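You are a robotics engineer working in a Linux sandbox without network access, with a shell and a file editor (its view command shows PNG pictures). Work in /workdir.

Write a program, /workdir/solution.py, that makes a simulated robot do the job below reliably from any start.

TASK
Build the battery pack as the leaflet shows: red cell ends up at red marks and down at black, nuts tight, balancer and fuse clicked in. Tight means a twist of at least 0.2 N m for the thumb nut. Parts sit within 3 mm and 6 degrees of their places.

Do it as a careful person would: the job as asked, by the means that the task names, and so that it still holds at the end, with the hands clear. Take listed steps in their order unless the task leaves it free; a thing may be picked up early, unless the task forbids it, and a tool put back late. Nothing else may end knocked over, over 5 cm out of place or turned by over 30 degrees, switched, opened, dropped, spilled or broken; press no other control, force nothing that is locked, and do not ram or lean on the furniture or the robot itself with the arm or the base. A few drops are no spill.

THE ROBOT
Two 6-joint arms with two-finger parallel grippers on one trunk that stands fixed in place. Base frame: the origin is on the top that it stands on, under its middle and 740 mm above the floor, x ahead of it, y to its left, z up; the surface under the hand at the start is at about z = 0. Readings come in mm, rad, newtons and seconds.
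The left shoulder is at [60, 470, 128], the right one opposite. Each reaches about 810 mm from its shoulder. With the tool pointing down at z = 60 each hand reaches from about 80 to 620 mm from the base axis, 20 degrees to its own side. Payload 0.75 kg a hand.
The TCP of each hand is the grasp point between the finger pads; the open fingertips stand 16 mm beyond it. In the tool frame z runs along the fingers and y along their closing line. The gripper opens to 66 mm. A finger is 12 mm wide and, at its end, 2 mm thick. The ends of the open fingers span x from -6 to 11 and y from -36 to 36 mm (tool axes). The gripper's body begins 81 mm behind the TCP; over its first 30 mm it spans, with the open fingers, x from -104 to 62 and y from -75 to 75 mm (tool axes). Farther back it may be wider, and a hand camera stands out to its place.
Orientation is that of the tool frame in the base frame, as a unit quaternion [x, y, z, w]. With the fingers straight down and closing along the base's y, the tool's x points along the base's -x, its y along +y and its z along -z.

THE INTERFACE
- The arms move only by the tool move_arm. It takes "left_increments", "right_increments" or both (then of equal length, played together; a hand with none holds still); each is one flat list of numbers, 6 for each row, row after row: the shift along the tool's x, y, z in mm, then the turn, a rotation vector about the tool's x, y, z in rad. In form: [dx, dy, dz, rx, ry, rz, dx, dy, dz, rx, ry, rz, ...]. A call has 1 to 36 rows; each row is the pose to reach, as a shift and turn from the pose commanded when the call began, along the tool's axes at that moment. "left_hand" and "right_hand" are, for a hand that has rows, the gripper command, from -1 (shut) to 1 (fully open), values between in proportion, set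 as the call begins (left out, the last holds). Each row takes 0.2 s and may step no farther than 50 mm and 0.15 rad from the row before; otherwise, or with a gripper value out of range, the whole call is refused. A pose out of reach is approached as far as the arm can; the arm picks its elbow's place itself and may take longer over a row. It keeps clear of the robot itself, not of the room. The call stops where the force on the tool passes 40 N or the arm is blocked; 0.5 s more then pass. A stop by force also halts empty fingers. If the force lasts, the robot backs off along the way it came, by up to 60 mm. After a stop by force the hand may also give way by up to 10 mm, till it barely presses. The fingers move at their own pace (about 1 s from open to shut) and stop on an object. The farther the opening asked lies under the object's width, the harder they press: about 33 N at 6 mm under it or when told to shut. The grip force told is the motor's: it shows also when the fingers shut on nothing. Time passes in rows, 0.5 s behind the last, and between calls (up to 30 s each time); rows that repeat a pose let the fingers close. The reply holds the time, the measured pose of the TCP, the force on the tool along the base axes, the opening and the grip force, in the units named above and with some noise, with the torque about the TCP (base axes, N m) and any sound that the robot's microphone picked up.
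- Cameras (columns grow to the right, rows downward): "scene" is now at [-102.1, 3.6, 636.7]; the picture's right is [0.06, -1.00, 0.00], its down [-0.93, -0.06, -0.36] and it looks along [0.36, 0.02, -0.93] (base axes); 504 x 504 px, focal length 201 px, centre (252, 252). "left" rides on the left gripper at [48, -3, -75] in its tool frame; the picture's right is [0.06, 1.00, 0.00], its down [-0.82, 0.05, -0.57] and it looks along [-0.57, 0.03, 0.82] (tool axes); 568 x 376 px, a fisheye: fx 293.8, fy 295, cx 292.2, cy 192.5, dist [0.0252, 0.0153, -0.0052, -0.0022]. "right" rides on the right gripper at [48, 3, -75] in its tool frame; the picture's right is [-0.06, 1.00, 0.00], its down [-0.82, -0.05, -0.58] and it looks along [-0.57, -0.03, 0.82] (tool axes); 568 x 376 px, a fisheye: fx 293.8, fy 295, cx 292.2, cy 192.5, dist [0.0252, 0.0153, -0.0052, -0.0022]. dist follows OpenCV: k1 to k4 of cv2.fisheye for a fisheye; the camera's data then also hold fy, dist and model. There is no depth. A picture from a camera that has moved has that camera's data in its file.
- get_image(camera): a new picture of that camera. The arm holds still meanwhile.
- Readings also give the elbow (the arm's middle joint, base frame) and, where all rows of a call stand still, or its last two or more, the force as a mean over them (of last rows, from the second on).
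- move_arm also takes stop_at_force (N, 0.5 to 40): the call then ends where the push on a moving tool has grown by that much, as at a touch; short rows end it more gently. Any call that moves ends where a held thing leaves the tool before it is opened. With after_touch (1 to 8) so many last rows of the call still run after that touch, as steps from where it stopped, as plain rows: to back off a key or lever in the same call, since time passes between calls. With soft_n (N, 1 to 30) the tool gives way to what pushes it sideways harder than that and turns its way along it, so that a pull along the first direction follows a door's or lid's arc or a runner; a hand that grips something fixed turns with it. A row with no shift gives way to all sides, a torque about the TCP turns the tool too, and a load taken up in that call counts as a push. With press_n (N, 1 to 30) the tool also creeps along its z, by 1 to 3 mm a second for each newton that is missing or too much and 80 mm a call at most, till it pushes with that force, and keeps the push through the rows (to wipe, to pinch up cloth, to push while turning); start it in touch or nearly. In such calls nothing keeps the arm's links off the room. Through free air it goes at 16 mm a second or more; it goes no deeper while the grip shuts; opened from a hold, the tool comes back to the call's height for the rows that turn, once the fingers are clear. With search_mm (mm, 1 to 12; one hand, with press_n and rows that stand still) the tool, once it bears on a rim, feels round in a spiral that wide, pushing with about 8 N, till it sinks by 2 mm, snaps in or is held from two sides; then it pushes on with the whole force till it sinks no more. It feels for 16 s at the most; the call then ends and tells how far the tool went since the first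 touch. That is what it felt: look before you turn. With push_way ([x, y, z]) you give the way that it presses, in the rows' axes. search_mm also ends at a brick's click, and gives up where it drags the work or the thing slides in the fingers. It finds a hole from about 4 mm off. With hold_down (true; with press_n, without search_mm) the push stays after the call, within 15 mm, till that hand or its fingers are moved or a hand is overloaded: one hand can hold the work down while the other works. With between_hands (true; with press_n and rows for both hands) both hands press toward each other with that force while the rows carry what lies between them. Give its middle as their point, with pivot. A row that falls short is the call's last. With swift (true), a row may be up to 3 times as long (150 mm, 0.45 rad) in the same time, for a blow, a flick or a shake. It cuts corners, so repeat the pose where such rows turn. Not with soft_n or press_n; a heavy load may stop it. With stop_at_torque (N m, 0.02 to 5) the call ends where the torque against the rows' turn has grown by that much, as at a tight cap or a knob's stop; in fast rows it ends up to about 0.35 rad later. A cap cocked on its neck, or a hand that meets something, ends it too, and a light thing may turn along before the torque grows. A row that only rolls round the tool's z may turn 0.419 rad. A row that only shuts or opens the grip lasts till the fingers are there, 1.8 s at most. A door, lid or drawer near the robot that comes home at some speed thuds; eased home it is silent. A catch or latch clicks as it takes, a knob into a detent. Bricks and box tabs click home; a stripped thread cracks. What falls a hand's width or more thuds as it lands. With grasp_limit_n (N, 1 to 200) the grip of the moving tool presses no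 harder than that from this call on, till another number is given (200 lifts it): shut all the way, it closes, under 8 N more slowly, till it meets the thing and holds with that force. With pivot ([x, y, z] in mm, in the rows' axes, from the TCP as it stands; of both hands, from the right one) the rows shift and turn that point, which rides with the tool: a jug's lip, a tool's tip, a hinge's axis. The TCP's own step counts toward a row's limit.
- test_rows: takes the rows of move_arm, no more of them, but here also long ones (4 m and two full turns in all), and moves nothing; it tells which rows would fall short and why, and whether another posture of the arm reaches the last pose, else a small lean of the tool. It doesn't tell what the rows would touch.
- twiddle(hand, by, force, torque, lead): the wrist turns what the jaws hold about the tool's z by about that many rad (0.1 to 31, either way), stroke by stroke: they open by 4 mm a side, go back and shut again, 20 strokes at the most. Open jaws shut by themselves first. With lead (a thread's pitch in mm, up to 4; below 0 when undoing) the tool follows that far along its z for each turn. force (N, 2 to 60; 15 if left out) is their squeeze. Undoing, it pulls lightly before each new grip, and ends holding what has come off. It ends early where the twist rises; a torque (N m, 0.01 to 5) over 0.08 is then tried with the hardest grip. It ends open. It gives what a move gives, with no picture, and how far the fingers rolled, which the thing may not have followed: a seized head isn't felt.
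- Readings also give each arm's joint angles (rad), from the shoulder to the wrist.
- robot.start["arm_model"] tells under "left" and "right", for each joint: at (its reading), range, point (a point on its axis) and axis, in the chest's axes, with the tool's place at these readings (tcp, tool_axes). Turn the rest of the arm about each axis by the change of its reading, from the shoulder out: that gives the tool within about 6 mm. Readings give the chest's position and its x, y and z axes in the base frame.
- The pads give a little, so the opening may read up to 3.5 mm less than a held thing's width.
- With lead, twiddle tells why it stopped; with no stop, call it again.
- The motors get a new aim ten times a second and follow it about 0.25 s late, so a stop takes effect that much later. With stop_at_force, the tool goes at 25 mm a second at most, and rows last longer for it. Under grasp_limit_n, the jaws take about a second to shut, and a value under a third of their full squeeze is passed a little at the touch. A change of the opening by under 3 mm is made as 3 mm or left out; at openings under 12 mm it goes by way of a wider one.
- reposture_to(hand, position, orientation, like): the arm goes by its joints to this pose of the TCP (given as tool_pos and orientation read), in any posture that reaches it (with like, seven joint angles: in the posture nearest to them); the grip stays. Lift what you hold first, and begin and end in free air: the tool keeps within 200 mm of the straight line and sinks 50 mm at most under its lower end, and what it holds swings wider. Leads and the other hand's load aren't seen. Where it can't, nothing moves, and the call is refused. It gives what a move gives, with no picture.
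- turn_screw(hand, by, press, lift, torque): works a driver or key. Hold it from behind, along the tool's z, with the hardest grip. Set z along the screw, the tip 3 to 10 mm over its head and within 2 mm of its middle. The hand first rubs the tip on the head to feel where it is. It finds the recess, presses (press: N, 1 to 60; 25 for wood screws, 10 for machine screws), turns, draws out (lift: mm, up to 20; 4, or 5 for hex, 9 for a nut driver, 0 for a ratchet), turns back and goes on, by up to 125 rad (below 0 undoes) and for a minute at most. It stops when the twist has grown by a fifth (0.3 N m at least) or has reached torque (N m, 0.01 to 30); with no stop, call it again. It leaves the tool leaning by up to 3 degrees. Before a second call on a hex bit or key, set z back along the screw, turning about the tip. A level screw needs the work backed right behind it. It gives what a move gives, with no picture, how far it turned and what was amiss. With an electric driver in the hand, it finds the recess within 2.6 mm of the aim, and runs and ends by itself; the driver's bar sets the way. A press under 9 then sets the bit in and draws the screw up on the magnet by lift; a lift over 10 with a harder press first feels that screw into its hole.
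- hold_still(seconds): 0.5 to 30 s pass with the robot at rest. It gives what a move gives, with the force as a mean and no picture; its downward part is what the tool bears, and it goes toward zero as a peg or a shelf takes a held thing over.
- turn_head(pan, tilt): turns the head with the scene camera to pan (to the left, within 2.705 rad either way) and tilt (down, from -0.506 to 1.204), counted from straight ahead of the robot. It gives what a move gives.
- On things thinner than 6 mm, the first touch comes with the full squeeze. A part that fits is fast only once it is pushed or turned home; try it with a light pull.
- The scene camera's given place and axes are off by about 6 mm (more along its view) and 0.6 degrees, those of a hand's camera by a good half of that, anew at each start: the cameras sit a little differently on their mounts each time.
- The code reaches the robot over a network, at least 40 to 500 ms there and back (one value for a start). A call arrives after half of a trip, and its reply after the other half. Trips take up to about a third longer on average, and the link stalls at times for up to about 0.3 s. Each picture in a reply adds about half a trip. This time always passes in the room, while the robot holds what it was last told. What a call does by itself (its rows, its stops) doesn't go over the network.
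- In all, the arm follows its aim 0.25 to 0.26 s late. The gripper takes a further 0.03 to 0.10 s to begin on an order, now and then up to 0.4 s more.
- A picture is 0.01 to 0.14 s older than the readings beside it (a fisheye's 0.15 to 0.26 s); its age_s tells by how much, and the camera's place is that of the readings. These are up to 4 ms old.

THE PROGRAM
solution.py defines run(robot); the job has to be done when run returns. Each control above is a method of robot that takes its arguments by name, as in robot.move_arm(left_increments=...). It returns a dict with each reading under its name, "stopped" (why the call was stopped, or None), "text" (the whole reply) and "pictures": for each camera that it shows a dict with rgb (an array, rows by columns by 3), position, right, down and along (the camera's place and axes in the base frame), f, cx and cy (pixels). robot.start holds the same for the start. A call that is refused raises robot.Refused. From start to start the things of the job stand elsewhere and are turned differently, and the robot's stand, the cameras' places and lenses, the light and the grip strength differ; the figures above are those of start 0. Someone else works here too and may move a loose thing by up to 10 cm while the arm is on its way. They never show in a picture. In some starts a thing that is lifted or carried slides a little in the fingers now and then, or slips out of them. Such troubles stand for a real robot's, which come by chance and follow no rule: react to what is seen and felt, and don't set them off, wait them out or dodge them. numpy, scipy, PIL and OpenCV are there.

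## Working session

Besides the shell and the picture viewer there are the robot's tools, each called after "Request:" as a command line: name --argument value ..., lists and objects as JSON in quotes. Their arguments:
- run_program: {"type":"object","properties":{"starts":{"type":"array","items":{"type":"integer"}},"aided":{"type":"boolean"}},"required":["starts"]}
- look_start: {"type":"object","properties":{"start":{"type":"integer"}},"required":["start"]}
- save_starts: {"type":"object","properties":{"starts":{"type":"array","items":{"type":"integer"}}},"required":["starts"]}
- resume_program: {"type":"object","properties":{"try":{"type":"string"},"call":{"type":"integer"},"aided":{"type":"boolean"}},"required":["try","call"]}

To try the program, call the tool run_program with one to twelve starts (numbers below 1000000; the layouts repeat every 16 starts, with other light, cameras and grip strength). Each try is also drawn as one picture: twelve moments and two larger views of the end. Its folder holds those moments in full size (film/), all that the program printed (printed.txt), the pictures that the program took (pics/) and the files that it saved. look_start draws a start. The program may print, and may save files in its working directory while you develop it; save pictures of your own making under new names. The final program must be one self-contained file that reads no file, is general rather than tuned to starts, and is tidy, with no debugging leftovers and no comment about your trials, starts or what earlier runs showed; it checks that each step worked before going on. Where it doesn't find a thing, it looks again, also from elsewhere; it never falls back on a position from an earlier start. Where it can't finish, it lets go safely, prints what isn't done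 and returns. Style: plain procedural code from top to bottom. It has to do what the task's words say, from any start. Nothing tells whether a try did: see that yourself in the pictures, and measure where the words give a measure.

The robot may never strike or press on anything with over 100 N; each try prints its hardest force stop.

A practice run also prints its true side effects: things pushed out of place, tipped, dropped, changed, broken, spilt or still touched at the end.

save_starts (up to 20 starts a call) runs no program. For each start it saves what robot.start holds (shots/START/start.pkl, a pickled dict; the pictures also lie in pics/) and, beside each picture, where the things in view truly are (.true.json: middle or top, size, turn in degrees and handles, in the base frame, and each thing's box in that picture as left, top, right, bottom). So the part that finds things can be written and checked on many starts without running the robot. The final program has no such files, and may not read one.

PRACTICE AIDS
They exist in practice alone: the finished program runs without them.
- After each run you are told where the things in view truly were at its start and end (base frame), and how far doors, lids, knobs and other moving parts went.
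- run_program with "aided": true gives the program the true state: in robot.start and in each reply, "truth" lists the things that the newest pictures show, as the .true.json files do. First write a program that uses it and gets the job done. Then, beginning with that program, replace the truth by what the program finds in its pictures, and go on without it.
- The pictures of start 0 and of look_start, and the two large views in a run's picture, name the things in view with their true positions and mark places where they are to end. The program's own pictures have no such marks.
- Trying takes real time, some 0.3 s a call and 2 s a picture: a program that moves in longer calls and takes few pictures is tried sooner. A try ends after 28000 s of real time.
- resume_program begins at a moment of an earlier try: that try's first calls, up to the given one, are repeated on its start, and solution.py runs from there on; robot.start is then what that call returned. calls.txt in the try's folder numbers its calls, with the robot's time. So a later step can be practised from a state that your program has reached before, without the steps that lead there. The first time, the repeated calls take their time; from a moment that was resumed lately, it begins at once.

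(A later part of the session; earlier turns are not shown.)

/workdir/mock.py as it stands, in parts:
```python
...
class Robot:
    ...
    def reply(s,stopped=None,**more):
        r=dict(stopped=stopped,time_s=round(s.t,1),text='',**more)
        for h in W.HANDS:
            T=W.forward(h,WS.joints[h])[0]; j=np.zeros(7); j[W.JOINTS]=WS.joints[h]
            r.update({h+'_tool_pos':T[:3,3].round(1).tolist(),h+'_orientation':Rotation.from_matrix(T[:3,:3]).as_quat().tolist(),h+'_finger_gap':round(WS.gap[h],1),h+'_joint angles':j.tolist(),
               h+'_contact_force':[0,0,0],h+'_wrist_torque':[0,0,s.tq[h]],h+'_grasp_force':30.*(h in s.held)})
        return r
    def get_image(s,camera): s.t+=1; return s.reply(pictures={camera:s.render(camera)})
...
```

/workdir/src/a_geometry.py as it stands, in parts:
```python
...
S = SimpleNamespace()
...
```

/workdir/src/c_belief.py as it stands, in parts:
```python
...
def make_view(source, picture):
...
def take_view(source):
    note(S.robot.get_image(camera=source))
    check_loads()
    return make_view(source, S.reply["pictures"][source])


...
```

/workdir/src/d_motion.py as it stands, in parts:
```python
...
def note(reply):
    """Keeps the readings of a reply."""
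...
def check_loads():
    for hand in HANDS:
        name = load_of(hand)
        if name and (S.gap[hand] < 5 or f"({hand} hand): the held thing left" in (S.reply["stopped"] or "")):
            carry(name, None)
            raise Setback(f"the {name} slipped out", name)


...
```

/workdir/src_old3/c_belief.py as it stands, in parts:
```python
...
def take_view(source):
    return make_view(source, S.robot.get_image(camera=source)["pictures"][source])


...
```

```bash
cd /workdir; python3 - <<'E'
p='src/c_belief.py'
s=open(p).read()
s=s.replace('''    note(S.robot.get_image(camera=source))
    check_loads()
    return make_view(source, S.reply["pictures"][source])
''','''    return make_view(source, S.robot.get_image(camera=source)["pictures"][source])
''')
open(p,'w').write(s)
E
cat src/a_geometry.py src/b_parts.py
```

```text
import itertools
from types import SimpleNamespace

import cv2
import numpy as np
from scipy.spatial.transform import Rotation

S = SimpleNamespace()
HANDS = ("left", "right")
UP = np.array([0.0, 0.0, 1.0])
DEG = np.pi / 180


class Setback(Exception):
    """A step went wrong: why, and which thing, if any, has to be looked for."""

    def __init__(self, why, lost=None):
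        super().__init__(why)
        self.lost = lost


# ---------------------------------------------------------------- poses (4 x 4, mm and rad)

def pose(shift=(0, 0, 0), turn=(0, 0, 0)):
    T = np.eye(4)
    T[:3, :3] = cv2.Rodrigues(np.array(turn, float))[0]
    T[:3, 3] = shift
    return T


def flat(x, y, z, yaw=0.0):
    return pose((x, y, z), (0, 0, yaw))


def inverse(T):
    return np.linalg.inv(T)


def apply(T, points):
    return np.asarray(points, float) @ T[:3, :3].T + T[:3, 3]


def turn_of(T):
    return Rotation.from_matrix(T[:3, :3]).as_rotvec()


def yaw_of(T):
    return np.arctan2(T[1, 0], T[0, 0])


def wrap(angle, period=2 * np.pi):
    return (angle + period / 2) % period - period / 2


def unit(v):
    return v / (np.linalg.norm(v, axis=-1, keepdims=True) + 1e-12)


def shifted(T, by):
    return pose(by) @ T


def between(A, B, share):
    T = A @ pose(turn=share * turn_of(inverse(A) @ B))
    T[:3, 3] = A[:3, 3] + share * (B[:3, 3] - A[:3, 3])
    return T


def apart(A, B):
    """Shift and turn, along the base axes, that take pose A to pose B."""
    return np.r_[B[:3, 3] - A[:3, 3], turn_of(B @ inverse(A))]


def moved(T, step):
    M = pose(turn=step[3:]) @ T
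    M[:3, 3] = T[:3, 3] + step[:3]
    return M


# ---------------------------------------------------------------- shapes made of boxes and rods

def box(x, y, z, colour, holes=(), bevel=0.0):
    """Spans along x, y and z; holes (x, y, radius) go through along z, and begin under their bevel."""
    return dict(low=np.array([x[0], y[0], z[0]], float), high=np.array([x[1], y[1], z[1]], float),
                colour=colour, holes=holes, bevel=bevel)


def rod(x, y, radius, z, colour):
    return dict(box(around(x, 2 * radius), around(y, 2 * radius), z, colour), rod=np.array([x, y, radius, *z], float))


def around(middle, size):
    return middle - size / 2, middle + size / 2


def line_points(a, b, spacing=1.0):
    count = max(1, int(round(np.linalg.norm(b - a) / spacing)) - 2)
    share = (np.arange(count) + 1.5) / (count + 2)
    return np.c_[a + np.outer(share, b - a), np.tile(unit(b - a), (count, 1))]


def circle_points(x, y, radius, z):
    a = np.linspace(0, 2 * np.pi, max(16, int(6.3 * radius)), endpoint=False)
    return np.c_[x + radius * np.cos(a), y + radius * np.sin(a), np.full(len(a), z), -np.sin(a), np.cos(a), 0 * a]


def shape(solids):
    """Adds points along all edges (place and direction) to a list of solids."""
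    edges = []
    for s in solids:
        if "rod" in s:
            x, y, radius, z0, z1 = s["rod"]
            edges += [circle_points(x, y, radius, z) for z in ((z0, z1) if z1 - z0 > 0.5 else (z1,))]
            continue
        low, high = s["low"], s["high"]
        levels = [(a, b) if b - a > 0.5 else (b,) for a, b in zip(low, high)]
        for i, j, k in ((0, 1, 2), (1, 2, 0), (2, 0, 1)):
            for u in levels[j] if len(levels[i]) == 2 else ():
                for v in levels[k]:
                    a, b = low.copy(), high.copy()
                    a[[j, k]] = b[[j, k]] = u, v
                    edges.append(line_points(a, b))
        edges += [circle_points(*hole, high[2] - s["bevel"]) for hole in s["holes"]]
    boxes = np.array([(s["low"], s["high"]) for s in solids])
    return dict(solids=solids, edges=np.vstack(edges), boxes=boxes, low=boxes.min((0, 1)) - 1, high=boxes.max((0, 1)) + 1)


def corners_of(boxes):
    return np.vstack([np.where(pick, boxes[:, 0], boxes[:, 1]) for pick in np.ndindex(2, 2, 2)])


def room_between(boxes, points):
    """How far the nearest point stays outside the boxes (below 0: inside)."""
    return np.maximum(boxes[:, None, 0] - points, points - boxes[:, None, 1]).max(2).min(initial=1000)


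def cross_box(low, high, eye, rays):
    a, b = (low - eye) / rays, (high - eye) / rays
    near = np.minimum(a, b)
    return near, near.max(1), np.maximum(a, b).min(1)


def cross_tube(x, y, radius, eye, rays):
    ox, oy = eye[0] - x, eye[1] - y
    a = rays[:, 0] ** 2 + rays[:, 1] ** 2
    b = ox * rays[:, 0] + oy * rays[:, 1]
    square = b * b - a * (ox * ox + oy * oy - radius * radius)
    root = np.sqrt(np.maximum(square, 0))
    return np.where(square > 0, (-b - root) / a, np.inf), (-b + root) / a


def cast_solid(solid, eye, rays):
    """How far each ray goes before it meets the solid, and the surface's normal there."""
    normal = np.zeros_like(rays)
    if "rod" in solid:
        x, y, radius, z0, z1 = solid["rod"]
        near, far = cross_tube(x, y, radius, eye, rays)
        a, b = (z0 - eye[2]) / rays[:, 2], (z1 - eye[2]) / rays[:, 2]
        t, far = np.maximum(near, np.minimum(a, b)), np.minimum(far, np.maximum(a, b))
        t[(t >= far) | (t < 0)] = np.inf
        side = np.isfinite(t) & (t == near)
        normal[:, 2] = -np.sign(rays[:, 2]) * ~side
        normal[side, :2] = (eye[:2] + t[side, None] * rays[side, :2] - (x, y)) / radius
        return t, normal
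    near, t, far = cross_box(solid["low"], solid["high"], eye, rays)
    face = near.argmax(1)
    normal[np.arange(len(t)), face] = -np.sign(rays[np.arange(len(t)), face])
    t[(t >= far) | (t < 0)] = np.inf
    rim = t + solid["bevel"] / np.abs(rays[:, 2])
    for x, y, radius in solid["holes"]:
        enter, wall = cross_tube(x, y, radius, eye, rays)
        inside = (enter < rim) & (rim < wall) & (face == 2)
        t[inside] = np.where(wall < far, wall, np.inf)[inside]
        normal[inside] = -UP
    return t, normal


def cast(things, eye, rays):
    """Distance and colour of what each ray meets among the (shape, pose) pairs or on the table.
    There are two colours: in light from above, and in the hand's shadow, where metal is dark."""
    depth = np.where(rays[:, 2] < 0, -(eye[2] + 2) / np.minimum(rays[:, 2], -1e-6), 1e6)
    colour = np.tile(np.outer((1, 0.6), TABLE), (len(rays), 1, 1))
    for form, T in things:
        own_eye, own_rays = apply(inverse(T), eye), rays @ T[:3, :3] + 1e-9
        _, near, far = cross_box(form["low"], form["high"], own_eye, own_rays)
        some = np.flatnonzero((near < far) & (near < depth) & (far > 0))
        for solid in form["solids"] if len(some) else ():
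            t, normal = cast_solid(solid, own_eye, own_rays[some])
            nearer = t < depth[some]
            if nearer.any():
                rise = normal[nearer] @ T[2, :3]
                depth[some[nearer]] = t[nearer]
                light = np.c_[0.64 + np.where(rise > 0, 0.36, 0.16) * rise, 0.75 - 0.15 * abs(rise)]
                colour[some[nearer]] = (light * (1, 0.35 if solid["colour"] in METALS else 1))[..., None] * solid["colour"]
    return depth, colour


# ---------------------------------------------------------------- cameras

def to_pixels(lens, points):
    """Pixels of points that are given in the camera's frame."""
    off = np.hypot(points[..., 0], points[..., 1]) + 1e-9
    if "dist" in lens:
        a = np.minimum(np.arctan2(off, points[..., 2]), 1.5)
        scale = a * np.polyval(np.r_[lens["dist"][::-1], 1], a * a) / off
    else:
        scale = 1 / np.maximum(points[..., 2], 1.0)
    return np.stack([lens["f"] * scale * points[..., 0] + lens["cx"] - 0.5,
                     lens.get("fy", lens["f"]) * scale * points[..., 1] + lens["cy"] - 0.5], -1)


def to_rays(lens, pixels):
    """Unit rays, in the camera's frame, through pixels."""
    xy = (np.asarray(pixels, float) + 0.5 - (lens["cx"], lens["cy"])) / (lens["f"], lens.get("fy", lens["f"]))
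    if "dist" not in lens:
        return unit(np.c_[xy, np.ones(len(xy))])
    a = off = np.linalg.norm(xy, axis=1) + 1e-9
    for _ in range(5):
        a = off / np.polyval(np.r_[lens["dist"][::-1], 1], a * a)
    return np.c_[xy * (np.sin(a) / off)[:, None], np.cos(a)]


def pick_up(image, pixels):
    """The image's values at pixels (an array of rows by columns by 2)."""
    return cv2.remap(image, pixels.astype(np.float32), None, cv2.INTER_LINEAR, borderMode=cv2.BORDER_REPLICATE)


def is_free(view, pixels):
    """Which pixels lie in the picture and off the fingers."""
    return cv2.remap(view["free"], pixels.reshape(-1, 1, 2).astype(np.float32), None, cv2.INTER_NEAREST).ravel() > 0


def visible_edges(view, eye_pose, form, T, things, most=500):
    """Points on the edges of a thing that the camera should see, with the step in colour across each."""
    eye = eye_pose[:3, 3]
    own_eye = apply(inverse(T), eye)
    edges = [form["edges"]]
    for x, y, radius, z0, z1 in [s["rod"] for s in form["solids"] if "rod" in s]:
        toward = own_eye[:2] - (x, y)
        if z1 - z0 > 2 and np.linalg.norm(toward) > 1.2 * radius:
            for a in np.arctan2(toward[1], toward[0]) + np.array([-1, 1]) * np.arccos(radius / np.linalg.norm(toward)):
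                foot = np.array([x + radius * np.cos(a), y + radius * np.sin(a), z0])
                edges.append(line_points(foot, foot + (z1 - z0) * UP))
    edges = np.vstack(edges)
    points = apply(T, edges[:, :3])
    reach = np.linalg.norm(points - eye, axis=1)
    across = np.cross(unit(points - eye), edges[:, 3:] @ T[:3, :3].T)
    length = np.linalg.norm(across, axis=1) * view["f"] / reach
    length *= is_free(view, to_pixels(view, apply(inverse(eye_pose), points)))
    keep = np.diff(np.floor(np.cumsum(length) / max(1.5, length.sum() / (3 * most))), prepend=0) > 0
    edges, points, reach, across = edges[keep], points[keep], reach[keep], unit(across[keep])
    if not len(edges):
        return edges, np.zeros((0, 2, 3))
    seen = [cast(things, eye, unit(points + across * (side * reach / view["f"])[:, None] - eye))
            for side in (-1.2, 1.2, -0.1, 0.1)]
    step = seen[1][1] - seen[0][1]
    keep = np.abs(np.minimum(seen[2][0], seen[3][0]) - reach) < 3 + reach / view["f"]
    size = (step[:, 0] ** 2).sum(1)
    keep &= (size > 30 ** 2) & (((seen[3][1] - seen[2][1]) * step)[:, 0].sum(1) > 0.5 * size)
    return edges[keep], step[keep]


def edge_pixels(view, relative, edges):
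    """For edge points of a thing at a pose relative to the camera: their pixels, the edges' normals in the
    picture, and how the pixels move with a small shift and turn of the thing along its own axes."""
    points = apply(relative, edges[:, :3])
    pixels = to_pixels(view, points)
    slope = (to_pixels(view, points[:, None] + 0.01 * relative[:3, :3].T) - pixels[:, None]).transpose(0, 2, 1) / 0.01
    along = unit(np.einsum("nij,nj->ni", slope, edges[:, 3:]))
    return pixels, np.c_[-along[:, 1], along[:, 0]], np.concatenate([slope, np.cross(edges[:, None, :3], slope)], 2)


def nearest_edges(view, pixels, normals, steps, span):
    """For each point, how far along its normal the picture has an edge with an expected step in colour,
    and how clear that edge is (0 to 1)."""
    offsets = np.arange(-span - 1.5, span + 1.51, 0.5)
    profile = pick_up(view["image"], pixels[:, None] + normals[:, None] * offsets[None, :, None])
    change = profile[:, 4:] - profile[:, :-4]
    offsets = offsets[2:-2]
    size = np.linalg.norm(steps, axis=2).mean(1)
    strength = np.einsum("nsc,nlc->nsl", change, unit(steps)).max(2)
    likeness = np.clip(strength / (np.linalg.norm(change, axis=2) + 1), 0, 1)
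    clear = np.clip(strength / (6 + 0.22 * size[:, None]), 0, 1) * np.clip((likeness - 0.4) / 0.4, 0, 1)
    peak = (strength[:, 1:-1] >= strength[:, :-2]) & (strength[:, 1:-1] > strength[:, 2:])
    merit = peak * clear[:, 1:-1] * np.sqrt(np.abs(strength[:, 1:-1])) / (1 + 2 * (offsets[1:-1] / span) ** 2)
    n, best = np.arange(len(pixels)), merit.argmax(1) + 1
    a, b, c = strength[n, best - 1], strength[n, best], strength[n, best + 1]
    fraction = np.clip((a - c) / np.minimum(2 * (a - 2 * b + c), -1e-6), -0.5, 0.5)
    return offsets[best] + 0.5 * fraction, clear[n, best] * (merit[n, best - 1] > 0)


# ---------------------------------------------------------------- the parts (origin: middle of the underside)

TABLE, WOOD, PLATE, SOCKET = (115, 135, 145), (230, 220, 180), (95, 95, 97), (74, 74, 74)
WHITE, INK, BLACK, DARK = (218, 218, 210), (235, 235, 225), (55, 55, 55), (25, 22, 20)
RED, TEAL, CAP, COPPER = (220, 55, 50), (60, 175, 165), (190, 190, 185), (175, 100, 55)
STEEL, THREAD, BRASS, TAB = (135, 140, 140), (300, 300, 295), (195, 155, 45), (235, 180, 130)
ORANGE, YELLOW, GREEN, PURPLE = (225, 120, 50), (235, 195, 50), (55, 145, 70), (120, 65, 160)
METALS = (CAP, STEEL, THREAD, TAB)

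ROW, SOCKET_ROW = 22.3, -35.7
HOLES, PEGS, STUDS = (75, 45, 15, -15, -45, -75), (60, 0, -60), (108, -108)
TRAY_HOLES = [(x, y) for x in (-28, 28) for y in (-52, 0, 52)]
HOLDERS = {"balancer": (42, 75), "fuse": (42, 12)}
OVER, SIDE = pose(turn=(np.pi, 0, 0)), pose(turn=(0, np.pi / 2, 0))


def slab(width, length, z, colour, at=(0, 0), **more):
    return box(around(at[0], width), around(at[1], length), z, colour, **more)


def base_solids():
    face = ROW - 16
    solids = [slab(110.3, 260.3, (-1, 8), PLATE, (0.3, 0)),
              slab(32.2, 190, (9, 33), WHITE, (ROW, 0), holes=[(ROW, y, 11.3) for y in HOLES], bevel=2.6)]
    for i, y in enumerate(HOLES):
        colour = BLACK if i % 2 else RED
        solids += [rod(ROW, y, 5.85, (13, 13.2), COPPER), slab(18, 18, (8.9, 9), colour, (-4.65, y)),
                   box((face - 0.2, face), around(y, 18), around(22, 18), colour)]
        for across, along in ((3.4, 11.7), (11.7, 3.4))[:2 - i % 2]:
            solids += [slab(across, along, (9, 9.1), INK, (-4.65, y)),
                       box((face - 0.3, face), around(y, along), around(22, across), INK)]
    for y, length, slot in ((55, 47.8, (4.6, 30.6)), (-55, 32.8, (3.6, 20.5))):
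        solids += [slab(17.9, length, (9, 23), SOCKET, (SOCKET_ROW, y)), slab(*slot, (23, 23.1), DARK, (SOCKET_ROW, y))]
    for y, colour in zip(STUDS, (RED, BLACK)):
        solids += [rod(SOCKET_ROW, y, 5.9, (9, 20.5), colour), rod(ROW, y, 6.45, (9, 69.5), STEEL),
                   rod(ROW, y, 6.45, (69.5, 69.6), WHITE), rod(ROW, y, 2.9, (69.6, 101), STEEL),
                   rod(ROW, y, 2.9, (101, 114.5), THREAD)]
    return solids


STUD_HOLES = [(0, y, 3.45) for y in STUDS]
FORMS = {kind: shape(solids) for kind, solids in {
    "base": base_solids(),
    "leaflet": [box((0, 302), (-213, 213), (-2, 0), INK), box((13, 72), (-198, -48), (0, 0.1), BLACK),
                box((44, 63), (-192, -54), (0, 0.2), YELLOW)],
    "cell tray": [slab(100, 160, (0, 24), WOOD, holes=[(x, y, 12) for x, y in TRAY_HOLES])],
    "parts tray": [slab(149.5, 219.5, (0, 8), WOOD), slab(17.5, 44, (8, 22), WOOD, HOLDERS["balancer"]),
                   slab(17.5, 29, (8, 22), WOOD, HOLDERS["fuse"])],
    "cell": [rod(0, 0, 10.33, (0.7, 57.9), TEAL), rod(0, 0, 10.37, (57.9, 68.5), RED),
             rod(0, 0, 4, (68.5, 70.1), CAP), rod(0, 0, 8.4, (-0.31, -0.3), CAP)],
    "frame": [slab(32.3, 240.4, (0, 10), WHITE, holes=STUD_HOLES + [(0, y, 11.4) for y in HOLES])]
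    + [slab(8, 3.7, (10, 23.5), WHITE, (0, y)) for y in PEGS],
    "link": [slab(15.9, 43.5, (0.3, 2.3), TAB), slab(15.8, 23.6, (2.3, 14), ORANGE), slab(8.6, 4.8, (14, 14.1), DARK)],
    "bar": [slab(32, 240, (0, 10), YELLOW, holes=STUD_HOLES)],
    "nut": [rod(0, 0, 12.9, (4, 14), BRASS), rod(0, 0, 6, (0, 4), BRASS), rod(0, 0, 3.25, (14, 14.1), DARK)],
    "balancer": [slab(14, 44, (12, 39), GREEN), slab(4, 30, (0, 12), CAP)],
    "fuse": [slab(12, 29, (12, 31), PURPLE), slab(3, 20, (0, 12), CAP)],
}.items()}

CELLS, LINKS, NUTS = ([f"{kind} {i + 1}" for i in range(count)] for kind, count in (("cell", 6), ("link", 3), ("nut", 2)))
LONG_PARTS = ("frame", "bar")
THINGS = ["base", "leaflet", "cell tray", "parts tray", "frame", "bar", "balancer", "fuse"] + CELLS + LINKS + NUTS

# The outline of a finger as its hand's camera sees it: x, y outward from the pad, z (tool axes).
FINGER = np.array([[12.2, 13.5, -9], [7.2, 2.4, 16.3], [7.2, 0.2, 16.3], [-2.7, 0.2, 16.4], [-27.3, 7.1, -51]])
TIP = np.array([2.2, 0, 16.3])


def hand_boxes(gap):
    """The gripper as boxes in the tool frame."""
    boxes = [((-23, -78, -125), (23, 78, -80)), ((-42, -42, -240), (42, 42, -92)),
             ((-105, -30, -145), (-42, 30, -98)), ((23, -24, -105), (66, 24, -68))]
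    depths = (0, 3, 7, 12, 20, 30, 45, 60, 97)
    for near, far in zip(depths, depths[1:]):
        inner, outer = gap / 2 + 0.1 * near, gap / 2 + min(2.4 + 0.44 * far, 28)
        boxes += [((-min(2.7 + 0.365 * far, 28), y0, TIP[2] - far), (min(7.2 + 0.28 * far, 29), y1, TIP[2] - near))
                  for y0, y1 in ((inner, outer), (-outer, -inner))]
    return np.array(boxes, float)


def kind_of(name):
    return name.rstrip(" 123456")


def form_of(name):
    return FORMS[kind_of(name)]
```

```bash
cd /workdir; cat src/c_belief.py src/d_motion.py
```

```text
# ---------------------------------------------------------------- where everything is, and how surely
# One Kalman filter holds the pose of each camera and thing on what carries it, and for each hand
# how far its joints truly are from their readings.

NODES = list(HANDS) + ["left camera", "right camera", "scene camera"] + THINGS
NOWHERE = pose((0, 0, -5000))


def block(name):
    return slice(6 * NODES.index(name), 6 * NODES.index(name) + 6)


def doubt(side, height, tilt, yaw):
    """A covariance from deviations in mm and degrees."""
    return np.diag(np.array([side, side, height, tilt * DEG, tilt * DEG, yaw * DEG]) ** 2)


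def place(name):
    if name is None:
        return np.eye(4)
    if name in HANDS:
        return true_pose(name, S.joints[name])
    return place(S.carrier[name]) @ S.pose[name]


def relative(viewer, name):
    return inverse(place(viewer)) @ place(name)


def known():
    return [name for name in THINGS if place(name)[2, 3] > NOWHERE[2, 3] / 2]


def family(name):
    """A thing and all that it carries."""
    return [name] + [member for child in THINGS if S.carrier[child] == name for member in family(child)]


def put(name, T, carrier, spread):
    """Begins anew with a thing at a pose on its carrier."""
    S.pose[name], S.carrier[name] = T, carrier
    S.cov[block(name)] = S.cov[:, block(name)] = 0
    loosen(name, spread)


def loosen(name, spread):
    S.cov[block(name), block(name)] += spread


def lever(name, T):
    """How a pose that rides with the named thing moves, along its own axes, with a step of the whole state."""
    A = np.zeros((6, len(S.cov)))
    while name:
        axes = T[:3, :3].T @ place(S.carrier[name])[:3, :3]
        arm = (T[:3, 3] - place(name)[:3, 3]) @ T[:3, :3]
        A[:, block(name)] = np.block([[axes, np.cross(axes.T, arm).T], [np.zeros((3, 3)), axes]])
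        if name in HANDS:
            A[:, block(name)] = A[:, block(name)] @ forward(name, S.joints[name])[1]
        name = S.carrier[name]
    return A


def link(viewer, name):
    return lever(name, place(name)) - lever(viewer, place(name))


def carry(name, carrier):
    """Lets a thing ride on another carrier from now on."""
    T, change = relative(carrier, name), np.eye(len(S.cov))
    change[block(name)] = np.kron(np.eye(2), T[:3, :3]) @ link(carrier, name)
    S.pose[name], S.carrier[name], S.cov = T, carrier, change @ S.cov @ change.T


def gain_of(viewer, name):
    A = link(viewer, name)
    spread = A @ S.cov @ A.T + 1e-12 * np.eye(6)
    return S.cov @ A.T @ inverse(spread), spread


def follow(viewer, name, gain, goal):
    """Moves the state by the likeliest way till the thing stands at that pose to the viewer."""
    for _ in range(3):
        step = gain @ apart(np.eye(4), inverse(relative(viewer, name)) @ goal)
        S.pose = {node: (np.add if node in HANDS else moved)(T, step[block(node)]) for node, T in S.pose.items()}


def sharpen(gain, spread, information):
    S.cov = S.cov - gain @ (spread - inverse(inverse(spread) + information)) @ gain.T
    S.cov = (S.cov + S.cov.T) / 2


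def drift(hand):
    """The joints' offsets change as the arm moves."""
    size = min(0.0003 + 0.012 * np.linalg.norm(S.joints[hand] - S.judged[hand]), 0.025)
    loosen(hand, np.diag(size * np.array([0.35, 0.35, 0.45, 1, 1, 1])) ** 2)
    S.judged[hand] = S.joints[hand]


# ---------------------------------------------------------------- seeing

def camera_pose(picture):
    T = pose(picture["position"])
    T[:3, :3] = Rotation.from_matrix(np.transpose([picture["right"], picture["down"], picture["along"]])).as_matrix()
    return T


def tints(rgb):
    """Brightness and two damped differences of colour."""
    mixed = np.float32(rgb) @ np.float32([[1 / 6, 1, 0.5], [1 / 6, -1, 0.5], [1 / 6, 0, -1]])
    mixed[..., 1:] = 90 * np.tanh(mixed[..., 1:] / 90)
    return mixed


def finger_outline(side, gap):
    return (FINGER + (0, gap / 2, 0)) * (1, side, 1)


def make_view(source, picture):
    view = {key: picture[key] for key in ("f", "fy", "cx", "cy", "dist") if key in picture}
    rgb = np.float32(picture["rgb"])
    view.update(camera=source + " camera", image=cv2.GaussianBlur(rgb, (0, 0), 0.6),
                tints=tints(cv2.GaussianBlur(rgb, (0, 0), 1.2)))
    hidden = np.ones(rgb.shape[:2], np.uint8)
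    hidden[1:-1, 1:-1] = 0
    if source in HANDS:
        for side in (1, -1):
            corners = finger_outline(side, S.gap[source])
            corners[0] += 0.6 * (corners[0] - corners[1])
            corners[4] += 0.3 * (corners[4] - corners[3])
            pixels = to_pixels(view, apply(inverse(S.pose[view["camera"]]), corners))
            cv2.fillPoly(hidden, [np.int32(np.r_[pixels, [[side * 2000, 2000], [side * 2000, pixels[0, 1]]]])], 1)
    for hand in HANDS:
        drift(hand)
    view["free"] = 1 - cv2.dilate(hidden, np.ones((5, 5), np.uint8))
    return view


def take_view(source):
    return make_view(source, S.robot.get_image(camera=source)["pictures"][source])


def scenery(names=None):
    return [(form_of(name), place(name)) for name in names or known()]


def patch(view, name, shown, count=300):
    """Points on and round a thing (in its own frame), and the tints that the camera should see there."""
    form, eye = form_of(name), place(view["camera"])[:3, 3]
    margin = np.clip(0.2 * min((form["high"] - form["low"])[:2]), 4, 10)
    edges = np.vstack([apply(T, member["edges"][:, :3]) for member, T in scenery(family(name))])
    points = S.random.choice(edges, count) + S.random.normal(0, margin, (count, 3))
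    rays, reach = unit(points - eye), np.linalg.norm(points - eye, axis=1)
    depth, colour = cast(scenery(shown), eye, rays)
    points = eye + rays * np.where(abs(depth - reach) < 30, depth, reach)[:, None]
    return apply(inverse(place(name)), points), tints(colour[:, 0])


def likeness(view, points, expected):
    """For each set of points (camera frame), how well the picture's tints there go with the expected ones."""
    pixels = to_pixels(view, np.float32(points))
    weight = np.float32(pick_up(view["free"], pixels))[..., None]
    total = weight.sum(1, keepdims=True) + 1e-6
    seen = pick_up(view["tints"], pixels)
    seen, expected = ((t - (t * weight).sum(1, keepdims=True) / total) * weight for t in (seen, expected))
    a, b, both = ((t * u).sum((1, 2)) for t, u in ((seen, seen), (expected, expected), (seen, expected)))
    return both / np.sqrt((a + 0.15 * b) * b + 1) * np.minimum(1, total[:, 0, 0] / 60)


def rough_step(expected, spread, rate):
    """The step from an expected pose, within its spread, that a rating of poses likes best."""
    middle, width, root = np.zeros(6), 1.3 * np.eye(6), np.linalg.cholesky(spread)
    for count in (1500, 400, 300, 300):
        draws = middle + S.random.normal(size=(count, 6)) @ width.T
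        steps = draws @ root.T
        turns = expected[:3, :3] @ Rotation.from_rotvec(steps[:, 3:]).as_matrix()
        score = rate(turns, apply(expected, steps[:, :3])) - 0.004 * (draws ** 2).sum(1)
        best = draws[np.argsort(-score)[:20]]
        middle = best[0]
        width = np.linalg.cholesky(0.6 * (best - middle).T @ (best - middle) / len(best) + 1e-5 * np.eye(6))
    return root @ middle


def matching_step(view, name, spread):
    points, colours = patch(view, name, known())
    return rough_step(relative(view["camera"], name), spread, lambda turns, shifts: likeness(
        view, points @ turns.transpose(0, 2, 1) + shifts[:, None], colours))


def fine_step(view, expected, spread, step, span, edges, colour_steps):
    """Draws edge points to the picture's edges: the better step, its information and the share of points that fit."""
    pixels, normals, slopes = edge_pixels(view, expected @ pose(step[:3], step[3:]), edges)
    off, clear = nearest_edges(view, pixels, normals, colour_steps, span)
    H = np.einsum("ni,nij->nj", normals, slopes)
    off = off + H @ step
    for _ in range(5):
        weight = clear / (1 + ((off - H @ step) / (0.2 + span / 4)) ** 2) ** 2 * 4 / (1 + len(off) / 150)
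        information = (H.T * weight) @ H
        step = np.linalg.solve(information + inverse(spread), (H.T * weight) @ off)
    return step, information, np.mean((clear > 0.4) & (abs(off - H @ step) < 1))


def fit(view, name, search=True):
    """Fits a thing to a picture. Returns the share of its edges that fit (None if it can't be in sight),
    and leaves the state moved; what is needed to take the fit in is returned with it."""
    camera, form = view["camera"], form_of(name)
    expected, starts = relative(camera, name), [np.zeros(6)]
    gain, spread = gain_of(camera, name)
    pixels, _, slopes = edge_pixels(view, expected, form["edges"][::7])
    slopes = slopes[is_free(view, pixels)]
    if len(slopes) < 4:
        return None, None
    blur = np.sqrt(np.einsum("nai,ij,naj->n", slopes, spread, slopes).mean())
    if search and blur > 2.5:
        starts.append(matching_step(view, name, spread))
    fits = []
    for step in starts:
        for spans in ((6, 4, 3), (3, 2, 2)) if blur > 1.2 else ((3, 2, 2),):
            follow(camera, name, gain, expected @ pose(step[:3], step[3:]))
            edges, colour_steps = visible_edges(view, place(camera), form, place(name), scenery())
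            if len(edges) < 15:
                break
            for span in spans:
                step, information, share = fine_step(view, expected, spread, step, span, edges, colour_steps)
        else:
            fits.append((share - 0.004 * step @ inverse(spread) @ step, share, step, information))
    if not fits:
        return None, None
    _, share, step, information = max(fits, key=lambda option: option[0])
    follow(camera, name, gain, expected @ pose(step[:3], step[3:]))
    return share, (gain, spread, information)


def see(view, name, search=True, least=0.5):
    """Takes in where a picture shows a thing. True if it does show it, None if it can't be in sight."""
    before = dict(S.pose)
    share, update = fit(view, name, search)
    if share is not None and share >= least:
        sharpen(*update)
        return True
    S.pose = before
    return None if share is None else False


def calibrate(hand, picture):
    """Finds the camera's true place on its hand from the outline of the fingers."""
    camera = hand + " camera"
    view = make_view(hand, picture)
    edges = np.vstack([line_points(*finger_outline(side, S.gap[hand])[[i, i + 1]]) * (1, 1, 1, side, side, side)
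                       for side in (1, -1) for i in (0, 2, 3)])
    expected = relative(camera, hand)
    gain, spread = gain_of(camera, hand)
    normals = edge_pixels(view, expected, edges)[1]

    def dark_inside(turns, shifts):
        pixels = to_pixels(view, edges[:, :3] @ turns.transpose(0, 2, 1) + shifts[:, None])
        inner, outer = (pick_up(view["image"], pixels + k * normals).mean(2) + 5 for k in (-3, 3))
        return np.clip(np.log(outer / inner), -0.5, 0.5).mean(1) * 2

    step = rough_step(expected, spread, dark_inside)
    for span in (6, 4, 3, 2, 2):
        step, information, share = fine_step(view, expected, spread, step, span, edges,
                                             np.tile((60.0, 70.0, 75.0), (len(edges), 1, 1)))
    if share > 0.7:
        follow(camera, hand, gain, expected @ pose(step[:3], step[3:]))
        sharpen(gain, spread, information)
    return share > 0.7


def grid(middle, half_x, half_y, spacing):
    x, y = np.meshgrid(np.arange(-half_x, half_x + 1, spacing), np.arange(-half_y, half_y + 1, spacing))
    return apply(middle, np.c_[x.ravel(), y.ravel(), np.zeros(x.size)])


def covers(name, points, margin=0.0):
    """Which points lie over or under a thing's outline."""
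    form, own = form_of(name), apply(inverse(place(name)), points)
    return ((own > form["low"] - margin) & (own < form["high"] + margin))[..., :2].all(-1)


def find(view, name, rests, spots, carrier=None, tries=5, least=0.6):
    """Looks for a thing in each of some resting poses at each of some spots that nothing else is known to take up."""
    poses, old_carrier, cov = dict(S.pose), S.carrier[name], S.cov.copy()
    to_camera, to_carrier = inverse(place(view["camera"])), inverse(place(carrier))
    others = [other for other in known() if other not in family(name) + [carrier] and S.carrier[other] not in HANDS]
    for other in others:
        spots = spots[~covers(other, spots)]
    spots = spots[is_free(view, to_pixels(view, apply(to_camera, spots)))]
    scores = np.zeros((len(rests), len(spots)))
    tiles = np.unique(np.round(spots[:, :2] / (0.5 * place(view["camera"])[2, 3])) @ (1, 1000), return_inverse=True)[1]
    for tile in np.unique(tiles):
        for i, rest in enumerate(rests):
            put(name, to_carrier @ shifted(rest, spots[tiles == tile].mean(0)), carrier, 0)
            points, colours = patch(view, name, family(name) + [carrier] * bool(carrier), 200)
            scores[i, tiles == tile] = likeness(view, apply(to_camera, apply(rest, points) + spots[tiles == tile, None]), colours)
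    best, spread = (least, None), doubt(40, 0.5, 0.2, 30)
    for _ in range(tries):
        if not scores.size or scores.max() < 0.15 or best[0] > 0.85:
            break
        i, k = np.unravel_index(scores.argmax(), scores.shape)
        alike = [np.linalg.norm(turn_of(inverse(rest) @ rests[i])) < 0.4 for rest in rests]
        scores[np.ix_(alike, np.linalg.norm(spots - spots[k], axis=1) < 22)] = 0
        put(name, to_carrier @ shifted(rests[i], spots[k]), carrier, spread)
        axes, slack = np.kron(np.eye(2), rests[i][:3, :3]), 2 + max(form_of(name)["high"] - form_of(name)["low"]) / 12
        step = matching_step(view, name, axes.T @ doubt(slack, 0.1, 0.1, 6) @ axes)
        T = S.pose[name] = S.pose[name] @ pose(step[:3], step[3:])
        if not any(covers(other, middle_of(name)) for other in others if kind_of(other) == kind_of(name)):
            best = max(best, (fit(view, name, search=False)[0] or 0, T), key=lambda pair: pair[0])
        S.pose = dict(poses)
    if best[1] is None:
        S.pose, S.carrier[name], S.cov = poses, old_carrier, cov
        return False
    put(name, best[1], carrier, spread)
    return see(view, name, search=False, least=0)


def middle_of(name):
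    return apply(place(name), (form_of(name)["low"] + form_of(name)["high"]) / 2)


def begin(robot):
    """Sets up the state from the first readings."""
    S.robot, S.random = robot, np.random.default_rng(0)
    S.pose, S.carrier, S.cov = {}, {}, np.zeros((6 * len(NODES), 6 * len(NODES)))
    S.gap, S.joints, S.arm, S.slack = {}, {}, {}, {}
    S.heard, S.haunts, S.built, S.friction = "", {}, {}, {hand: [] for hand in HANDS}
    chest = pose(robot.start["chest position"])
    chest[:3, :3] = np.transpose(robot.start["chest axes"])
    for hand in HANDS:
        S.arm[hand], S.slack[hand] = arm_from(robot.start["arm_model"][hand], chest), np.zeros(6)
        mount = inverse(S.arm[hand].tool) @ camera_pose(robot.start["pictures"][hand])
        put(hand, np.zeros(6), None, np.diag(np.array([0.5, 0.6, 0.7, 2.3, 2.3, 2.5]) * DEG) ** 2)
        put(hand + " camera", mount, hand, doubt(3.5, 3.5, 0.35, 0.35))
    note(robot.start)
    S.judged, S.aim = dict(S.joints), dict(S.joints)
    for name in THINGS:
        put(name, NOWHERE, None, 0)
    put("scene camera", camera_pose(robot.start["pictures"]["scene"]), None, doubt(5, 7, 0.5, 0.5))


# ---------------------------------------------------------------- the arms

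JOINTS = [0, 1, 3, 4, 5, 6]
DEAD_BAND = np.array([5, 11, 7, 3, 2, 5]) / 1000


def arm_from(model, chest):
    tool = pose(model["tcp"])
    tool[:3, :3] = Rotation.from_matrix(np.transpose(model["tool_axes"])).as_matrix()
    return SimpleNamespace(at=np.array(model["at"])[JOINTS], limits=np.array(model["range"])[JOINTS].T,
                           points=apply(chest, model["point"])[JOINTS], tool=chest @ tool,
                           axes=unit(np.array(model["axis"])[JOINTS] @ chest[:3, :3].T))


def forward(hand, joints):
    """The tool's pose at these joint angles, and its Jacobian."""
    arm, T, axes, points = S.arm[hand], np.eye(4), [], []
    for axis, point, angle in zip(arm.axes, arm.points, joints - arm.at):
        axes.append(T[:3, :3] @ axis)
        points.append(apply(T, point))
        turn = pose(turn=axis * angle)
        T = T @ shifted(turn, point - apply(turn, point))
    T = T @ arm.tool
    return T, np.c_[np.cross(axes, T[:3, 3] - points), axes].T


def backward(hand, goal, joints):
    """Joint angles, from those given, that bring the tool to a pose."""
    scale = np.array([1, 1, 1, 200, 200, 200])
    for _ in range(40):
        T, J = forward(hand, joints)
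        error, J = apart(T, goal) * scale, J * scale[:, None]
        if abs(error).max() < 0.01:
            break
        step = np.linalg.solve(J.T @ J + 9 * np.eye(6), J.T @ error)
        joints = np.clip(joints + step * min(1, 0.4 / abs(step).max()), *S.arm[hand].limits)
    return joints


def note(reply):
    """Keeps the readings of a reply."""
    S.reply = reply
    S.heard += str(reply.get("heard", ""))
    for hand in HANDS:
        T = pose(reply[hand + "_tool_pos"], Rotation.from_quat(reply[hand + "_orientation"]).as_rotvec())
        S.gap[hand] = reply[hand + "_finger_gap"]
        S.joints[hand] = backward(hand, T, np.array(reply[hand + "_joint angles"])[JOINTS])
    return reply["stopped"]


def true_pose(hand, joints):
    return forward(hand, joints + S.pose[hand])[0]


def joints_for(hand, goal, near):
    """Joint angles at which the hand truly has a pose."""
    return backward(hand, goal, near + S.pose[hand]) - S.pose[hand]


def load_of(hand):
    return next((name for name in THINGS if S.carrier[name] == hand), None)


def check_loads():
    for hand in HANDS:
        name = load_of(hand)
        if name and (S.gap[hand] < 5 or f"({hand} hand): the held thing left" in (S.reply["stopped"] or "")):
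            carry(name, None)
            raise Setback(f"the {name} slipped out", name)


def send(hand, aims, trust, **options):
    """One call whose rows are these joint aims. Friction keeps a joint a dead band behind its last aim,
    so the readings tell what is commanded; trust is their weight against the aim that was sent."""
    start = inverse(forward(hand, S.aim[hand])[0])
    rows = [apart(np.eye(4), start @ forward(hand, aim)[0]) for aim in aims]
    stopped = note(S.robot.move_arm(**{hand + "_increments": np.round(rows, 5).ravel().tolist()}, **options))
    S.aim[hand] = aims[-1] + (1 if stopped else trust) * (S.joints[hand] + DEAD_BAND * S.slack[hand] - aims[-1])
    check_loads()
    if stopped and "stop_at_torque" not in options:
        raise Setback(stopped)
    return stopped


def play(hand, path, touching=False, **options):
    """Moves through joint angles, one set a row, leading each joint by its dead band."""
    joints, slack, aims, slacks = S.joints[hand], S.slack[hand], [S.aim[hand]], [S.slack[hand]]
    for following in path + path[-1:]:
        moves = abs(following - joints) > 0.0015
        joints, slack = np.where(moves, following, joints), np.where(moves, np.sign(following - joints), slack)
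        last, aim = aims[-1], joints + DEAD_BAND * slack
        step = apart(forward(hand, last)[0], forward(hand, aim)[0])
        count = int(max(np.linalg.norm(step[:3]) / 44, np.linalg.norm(step[3:]) / 0.13)) + 1
        aims += [last + (aim - last) * (i + 1) / count for i in range(count)]
        slacks += [slack] * count
    trust = 0.0 if touching else 1.0 if abs(aims[-1] - aims[0]).max() > 0.1 else 0.4
    for i in range(1, len(aims), 36):
        S.slack[hand] = slacks[i:i + 36][-1]
        send(hand, aims[i:i + 36], trust, **options)


def line(hand, joints, goal, pace=35):
    """Joint angles along a straight line from those given to a pose, so many mm apart."""
    start, path = true_pose(hand, joints), [joints]
    step = apart(start, goal)
    count = int(max(np.linalg.norm(step[:3]) / pace, np.linalg.norm(step[3:]) / 0.1)) + 1
    for i in range(count):
        path.append(joints_for(hand, between(start, goal, (i + 1) / count), path[-1]))
    return path[1:]


def go(hand, goal, pace=35, **options):
    play(hand, line(hand, S.joints[hand], goal, pace), **options)


def reach(hand, goal, pace=6, within=2.0):
    """Goes to a pose, and makes up for what the soft joints leave over."""
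    for _ in range(3):
        if np.linalg.norm(apart(place(hand), goal) * (1, 1, 1, 50, 50, 50)) > within:
            go(hand, goal, pace)


def roll(hand, angle, pace=0.4, **options):
    """Rolls the wrist to an angle and moves no other joint."""
    count = int(abs(angle - S.aim[hand][5]) / pace) + 1
    return send(hand, np.linspace(S.aim[hand], np.r_[S.aim[hand][:5], angle], count + 1)[1:], 0, **options)


def swing(hand, start, end):
    """Joint angles from one set to another, with the tool kept on a straight line that bends round the mast."""
    a, b = (forward(hand, joints)[0][:3, 3] for joints in (start, end))
    least = min(200, np.hypot(*a[:2]), np.hypot(*b[:2]))
    count = int(max(np.linalg.norm(b - a) / 32, abs(end - start)[[0, 3, 4, 5]].sum() / 0.12, abs(end - start).max() / 0.1)) + 1
    path = []
    for share in np.arange(1, count + 1) / count:
        joints = start + share * (end - start)
        T, point = forward(hand, joints)[0], a + share * (b - a)
        T[:3, 3] = np.r_[point[:2] * max(1, least / np.hypot(*point[:2])), point[2]]
        path.append(backward(hand, T, joints))
    return path


def set_grip(hand, gap, **options):
    """Opens or shuts the fingers to a gap in mm."""
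    return note(S.robot.move_arm(**{hand + "_increments": [0.0] * 12}, **opening(hand, gap), **options))


def opening(hand, gap):
    return {hand + "_hand": min(gap / 33 - 1, 1)}


def downward(point, yaw, lean=0.0):
    """The hand pointing down, its camera toward -x at yaw 0, leaning so that the fingers point away from the camera."""
    return flat(*point, yaw) @ pose(turn=(0, np.pi - lean, 0))


def bearing(hand, point):
    way = point - S.arm[hand].points[0]
    return np.arctan2(way[1], way[0])


def wrist_at(T):
    return apply(T, (0, 0, -200))


def stretch(hand, T):
    return np.linalg.norm(wrist_at(T) - S.arm[hand].points[1])


def arm_angles(hand, wrist):
    """The arm's heading, the upper arm's dip and the elbow's bend that bring the wrist to a point."""
    shoulder, elbow, _, own_wrist = S.arm[hand].points[1:5]
    upper, fore, way = (np.linalg.norm(b - a) for a, b in ((shoulder, elbow), (elbow, own_wrist), (shoulder, wrist)))
    lift, bend = np.arccos(np.clip([(upper ** 2 + way ** 2 - fore ** 2) / (2 * upper * way),
                                    (way ** 2 - upper ** 2 - fore ** 2) / (2 * upper * fore)], -1, 1))
    return np.array([bearing(hand, wrist), -lift - np.arcsin((wrist - shoulder)[2] / way), bend])


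def posture(hand, goal):
    """Joint angles for a pose, with the elbow up and the wrist bent the way it is for a downward tool."""
    arm, joints = S.arm[hand], np.zeros(6)
    change = arm_angles(hand, wrist_at(goal)) - arm_angles(hand, arm.points[4])
    joints[:3] = arm.at[:3] + change * (arm.axes[0, 2], 1, 1)
    T, J = forward(hand, joints)
    z, axes = goal[:3, 2] @ T[:3, :3], J[3:, 3:].T @ T[:3, :3]
    joints[3:5] = np.arctan2(z[1], z[0]) * axes[0, 2], np.arctan2(np.hypot(z[0], z[1]), z[2])
    joints[5] = turn_of(inverse(forward(hand, joints)[0]) @ goal)[2] * axes[2, 2]
    return joints
```

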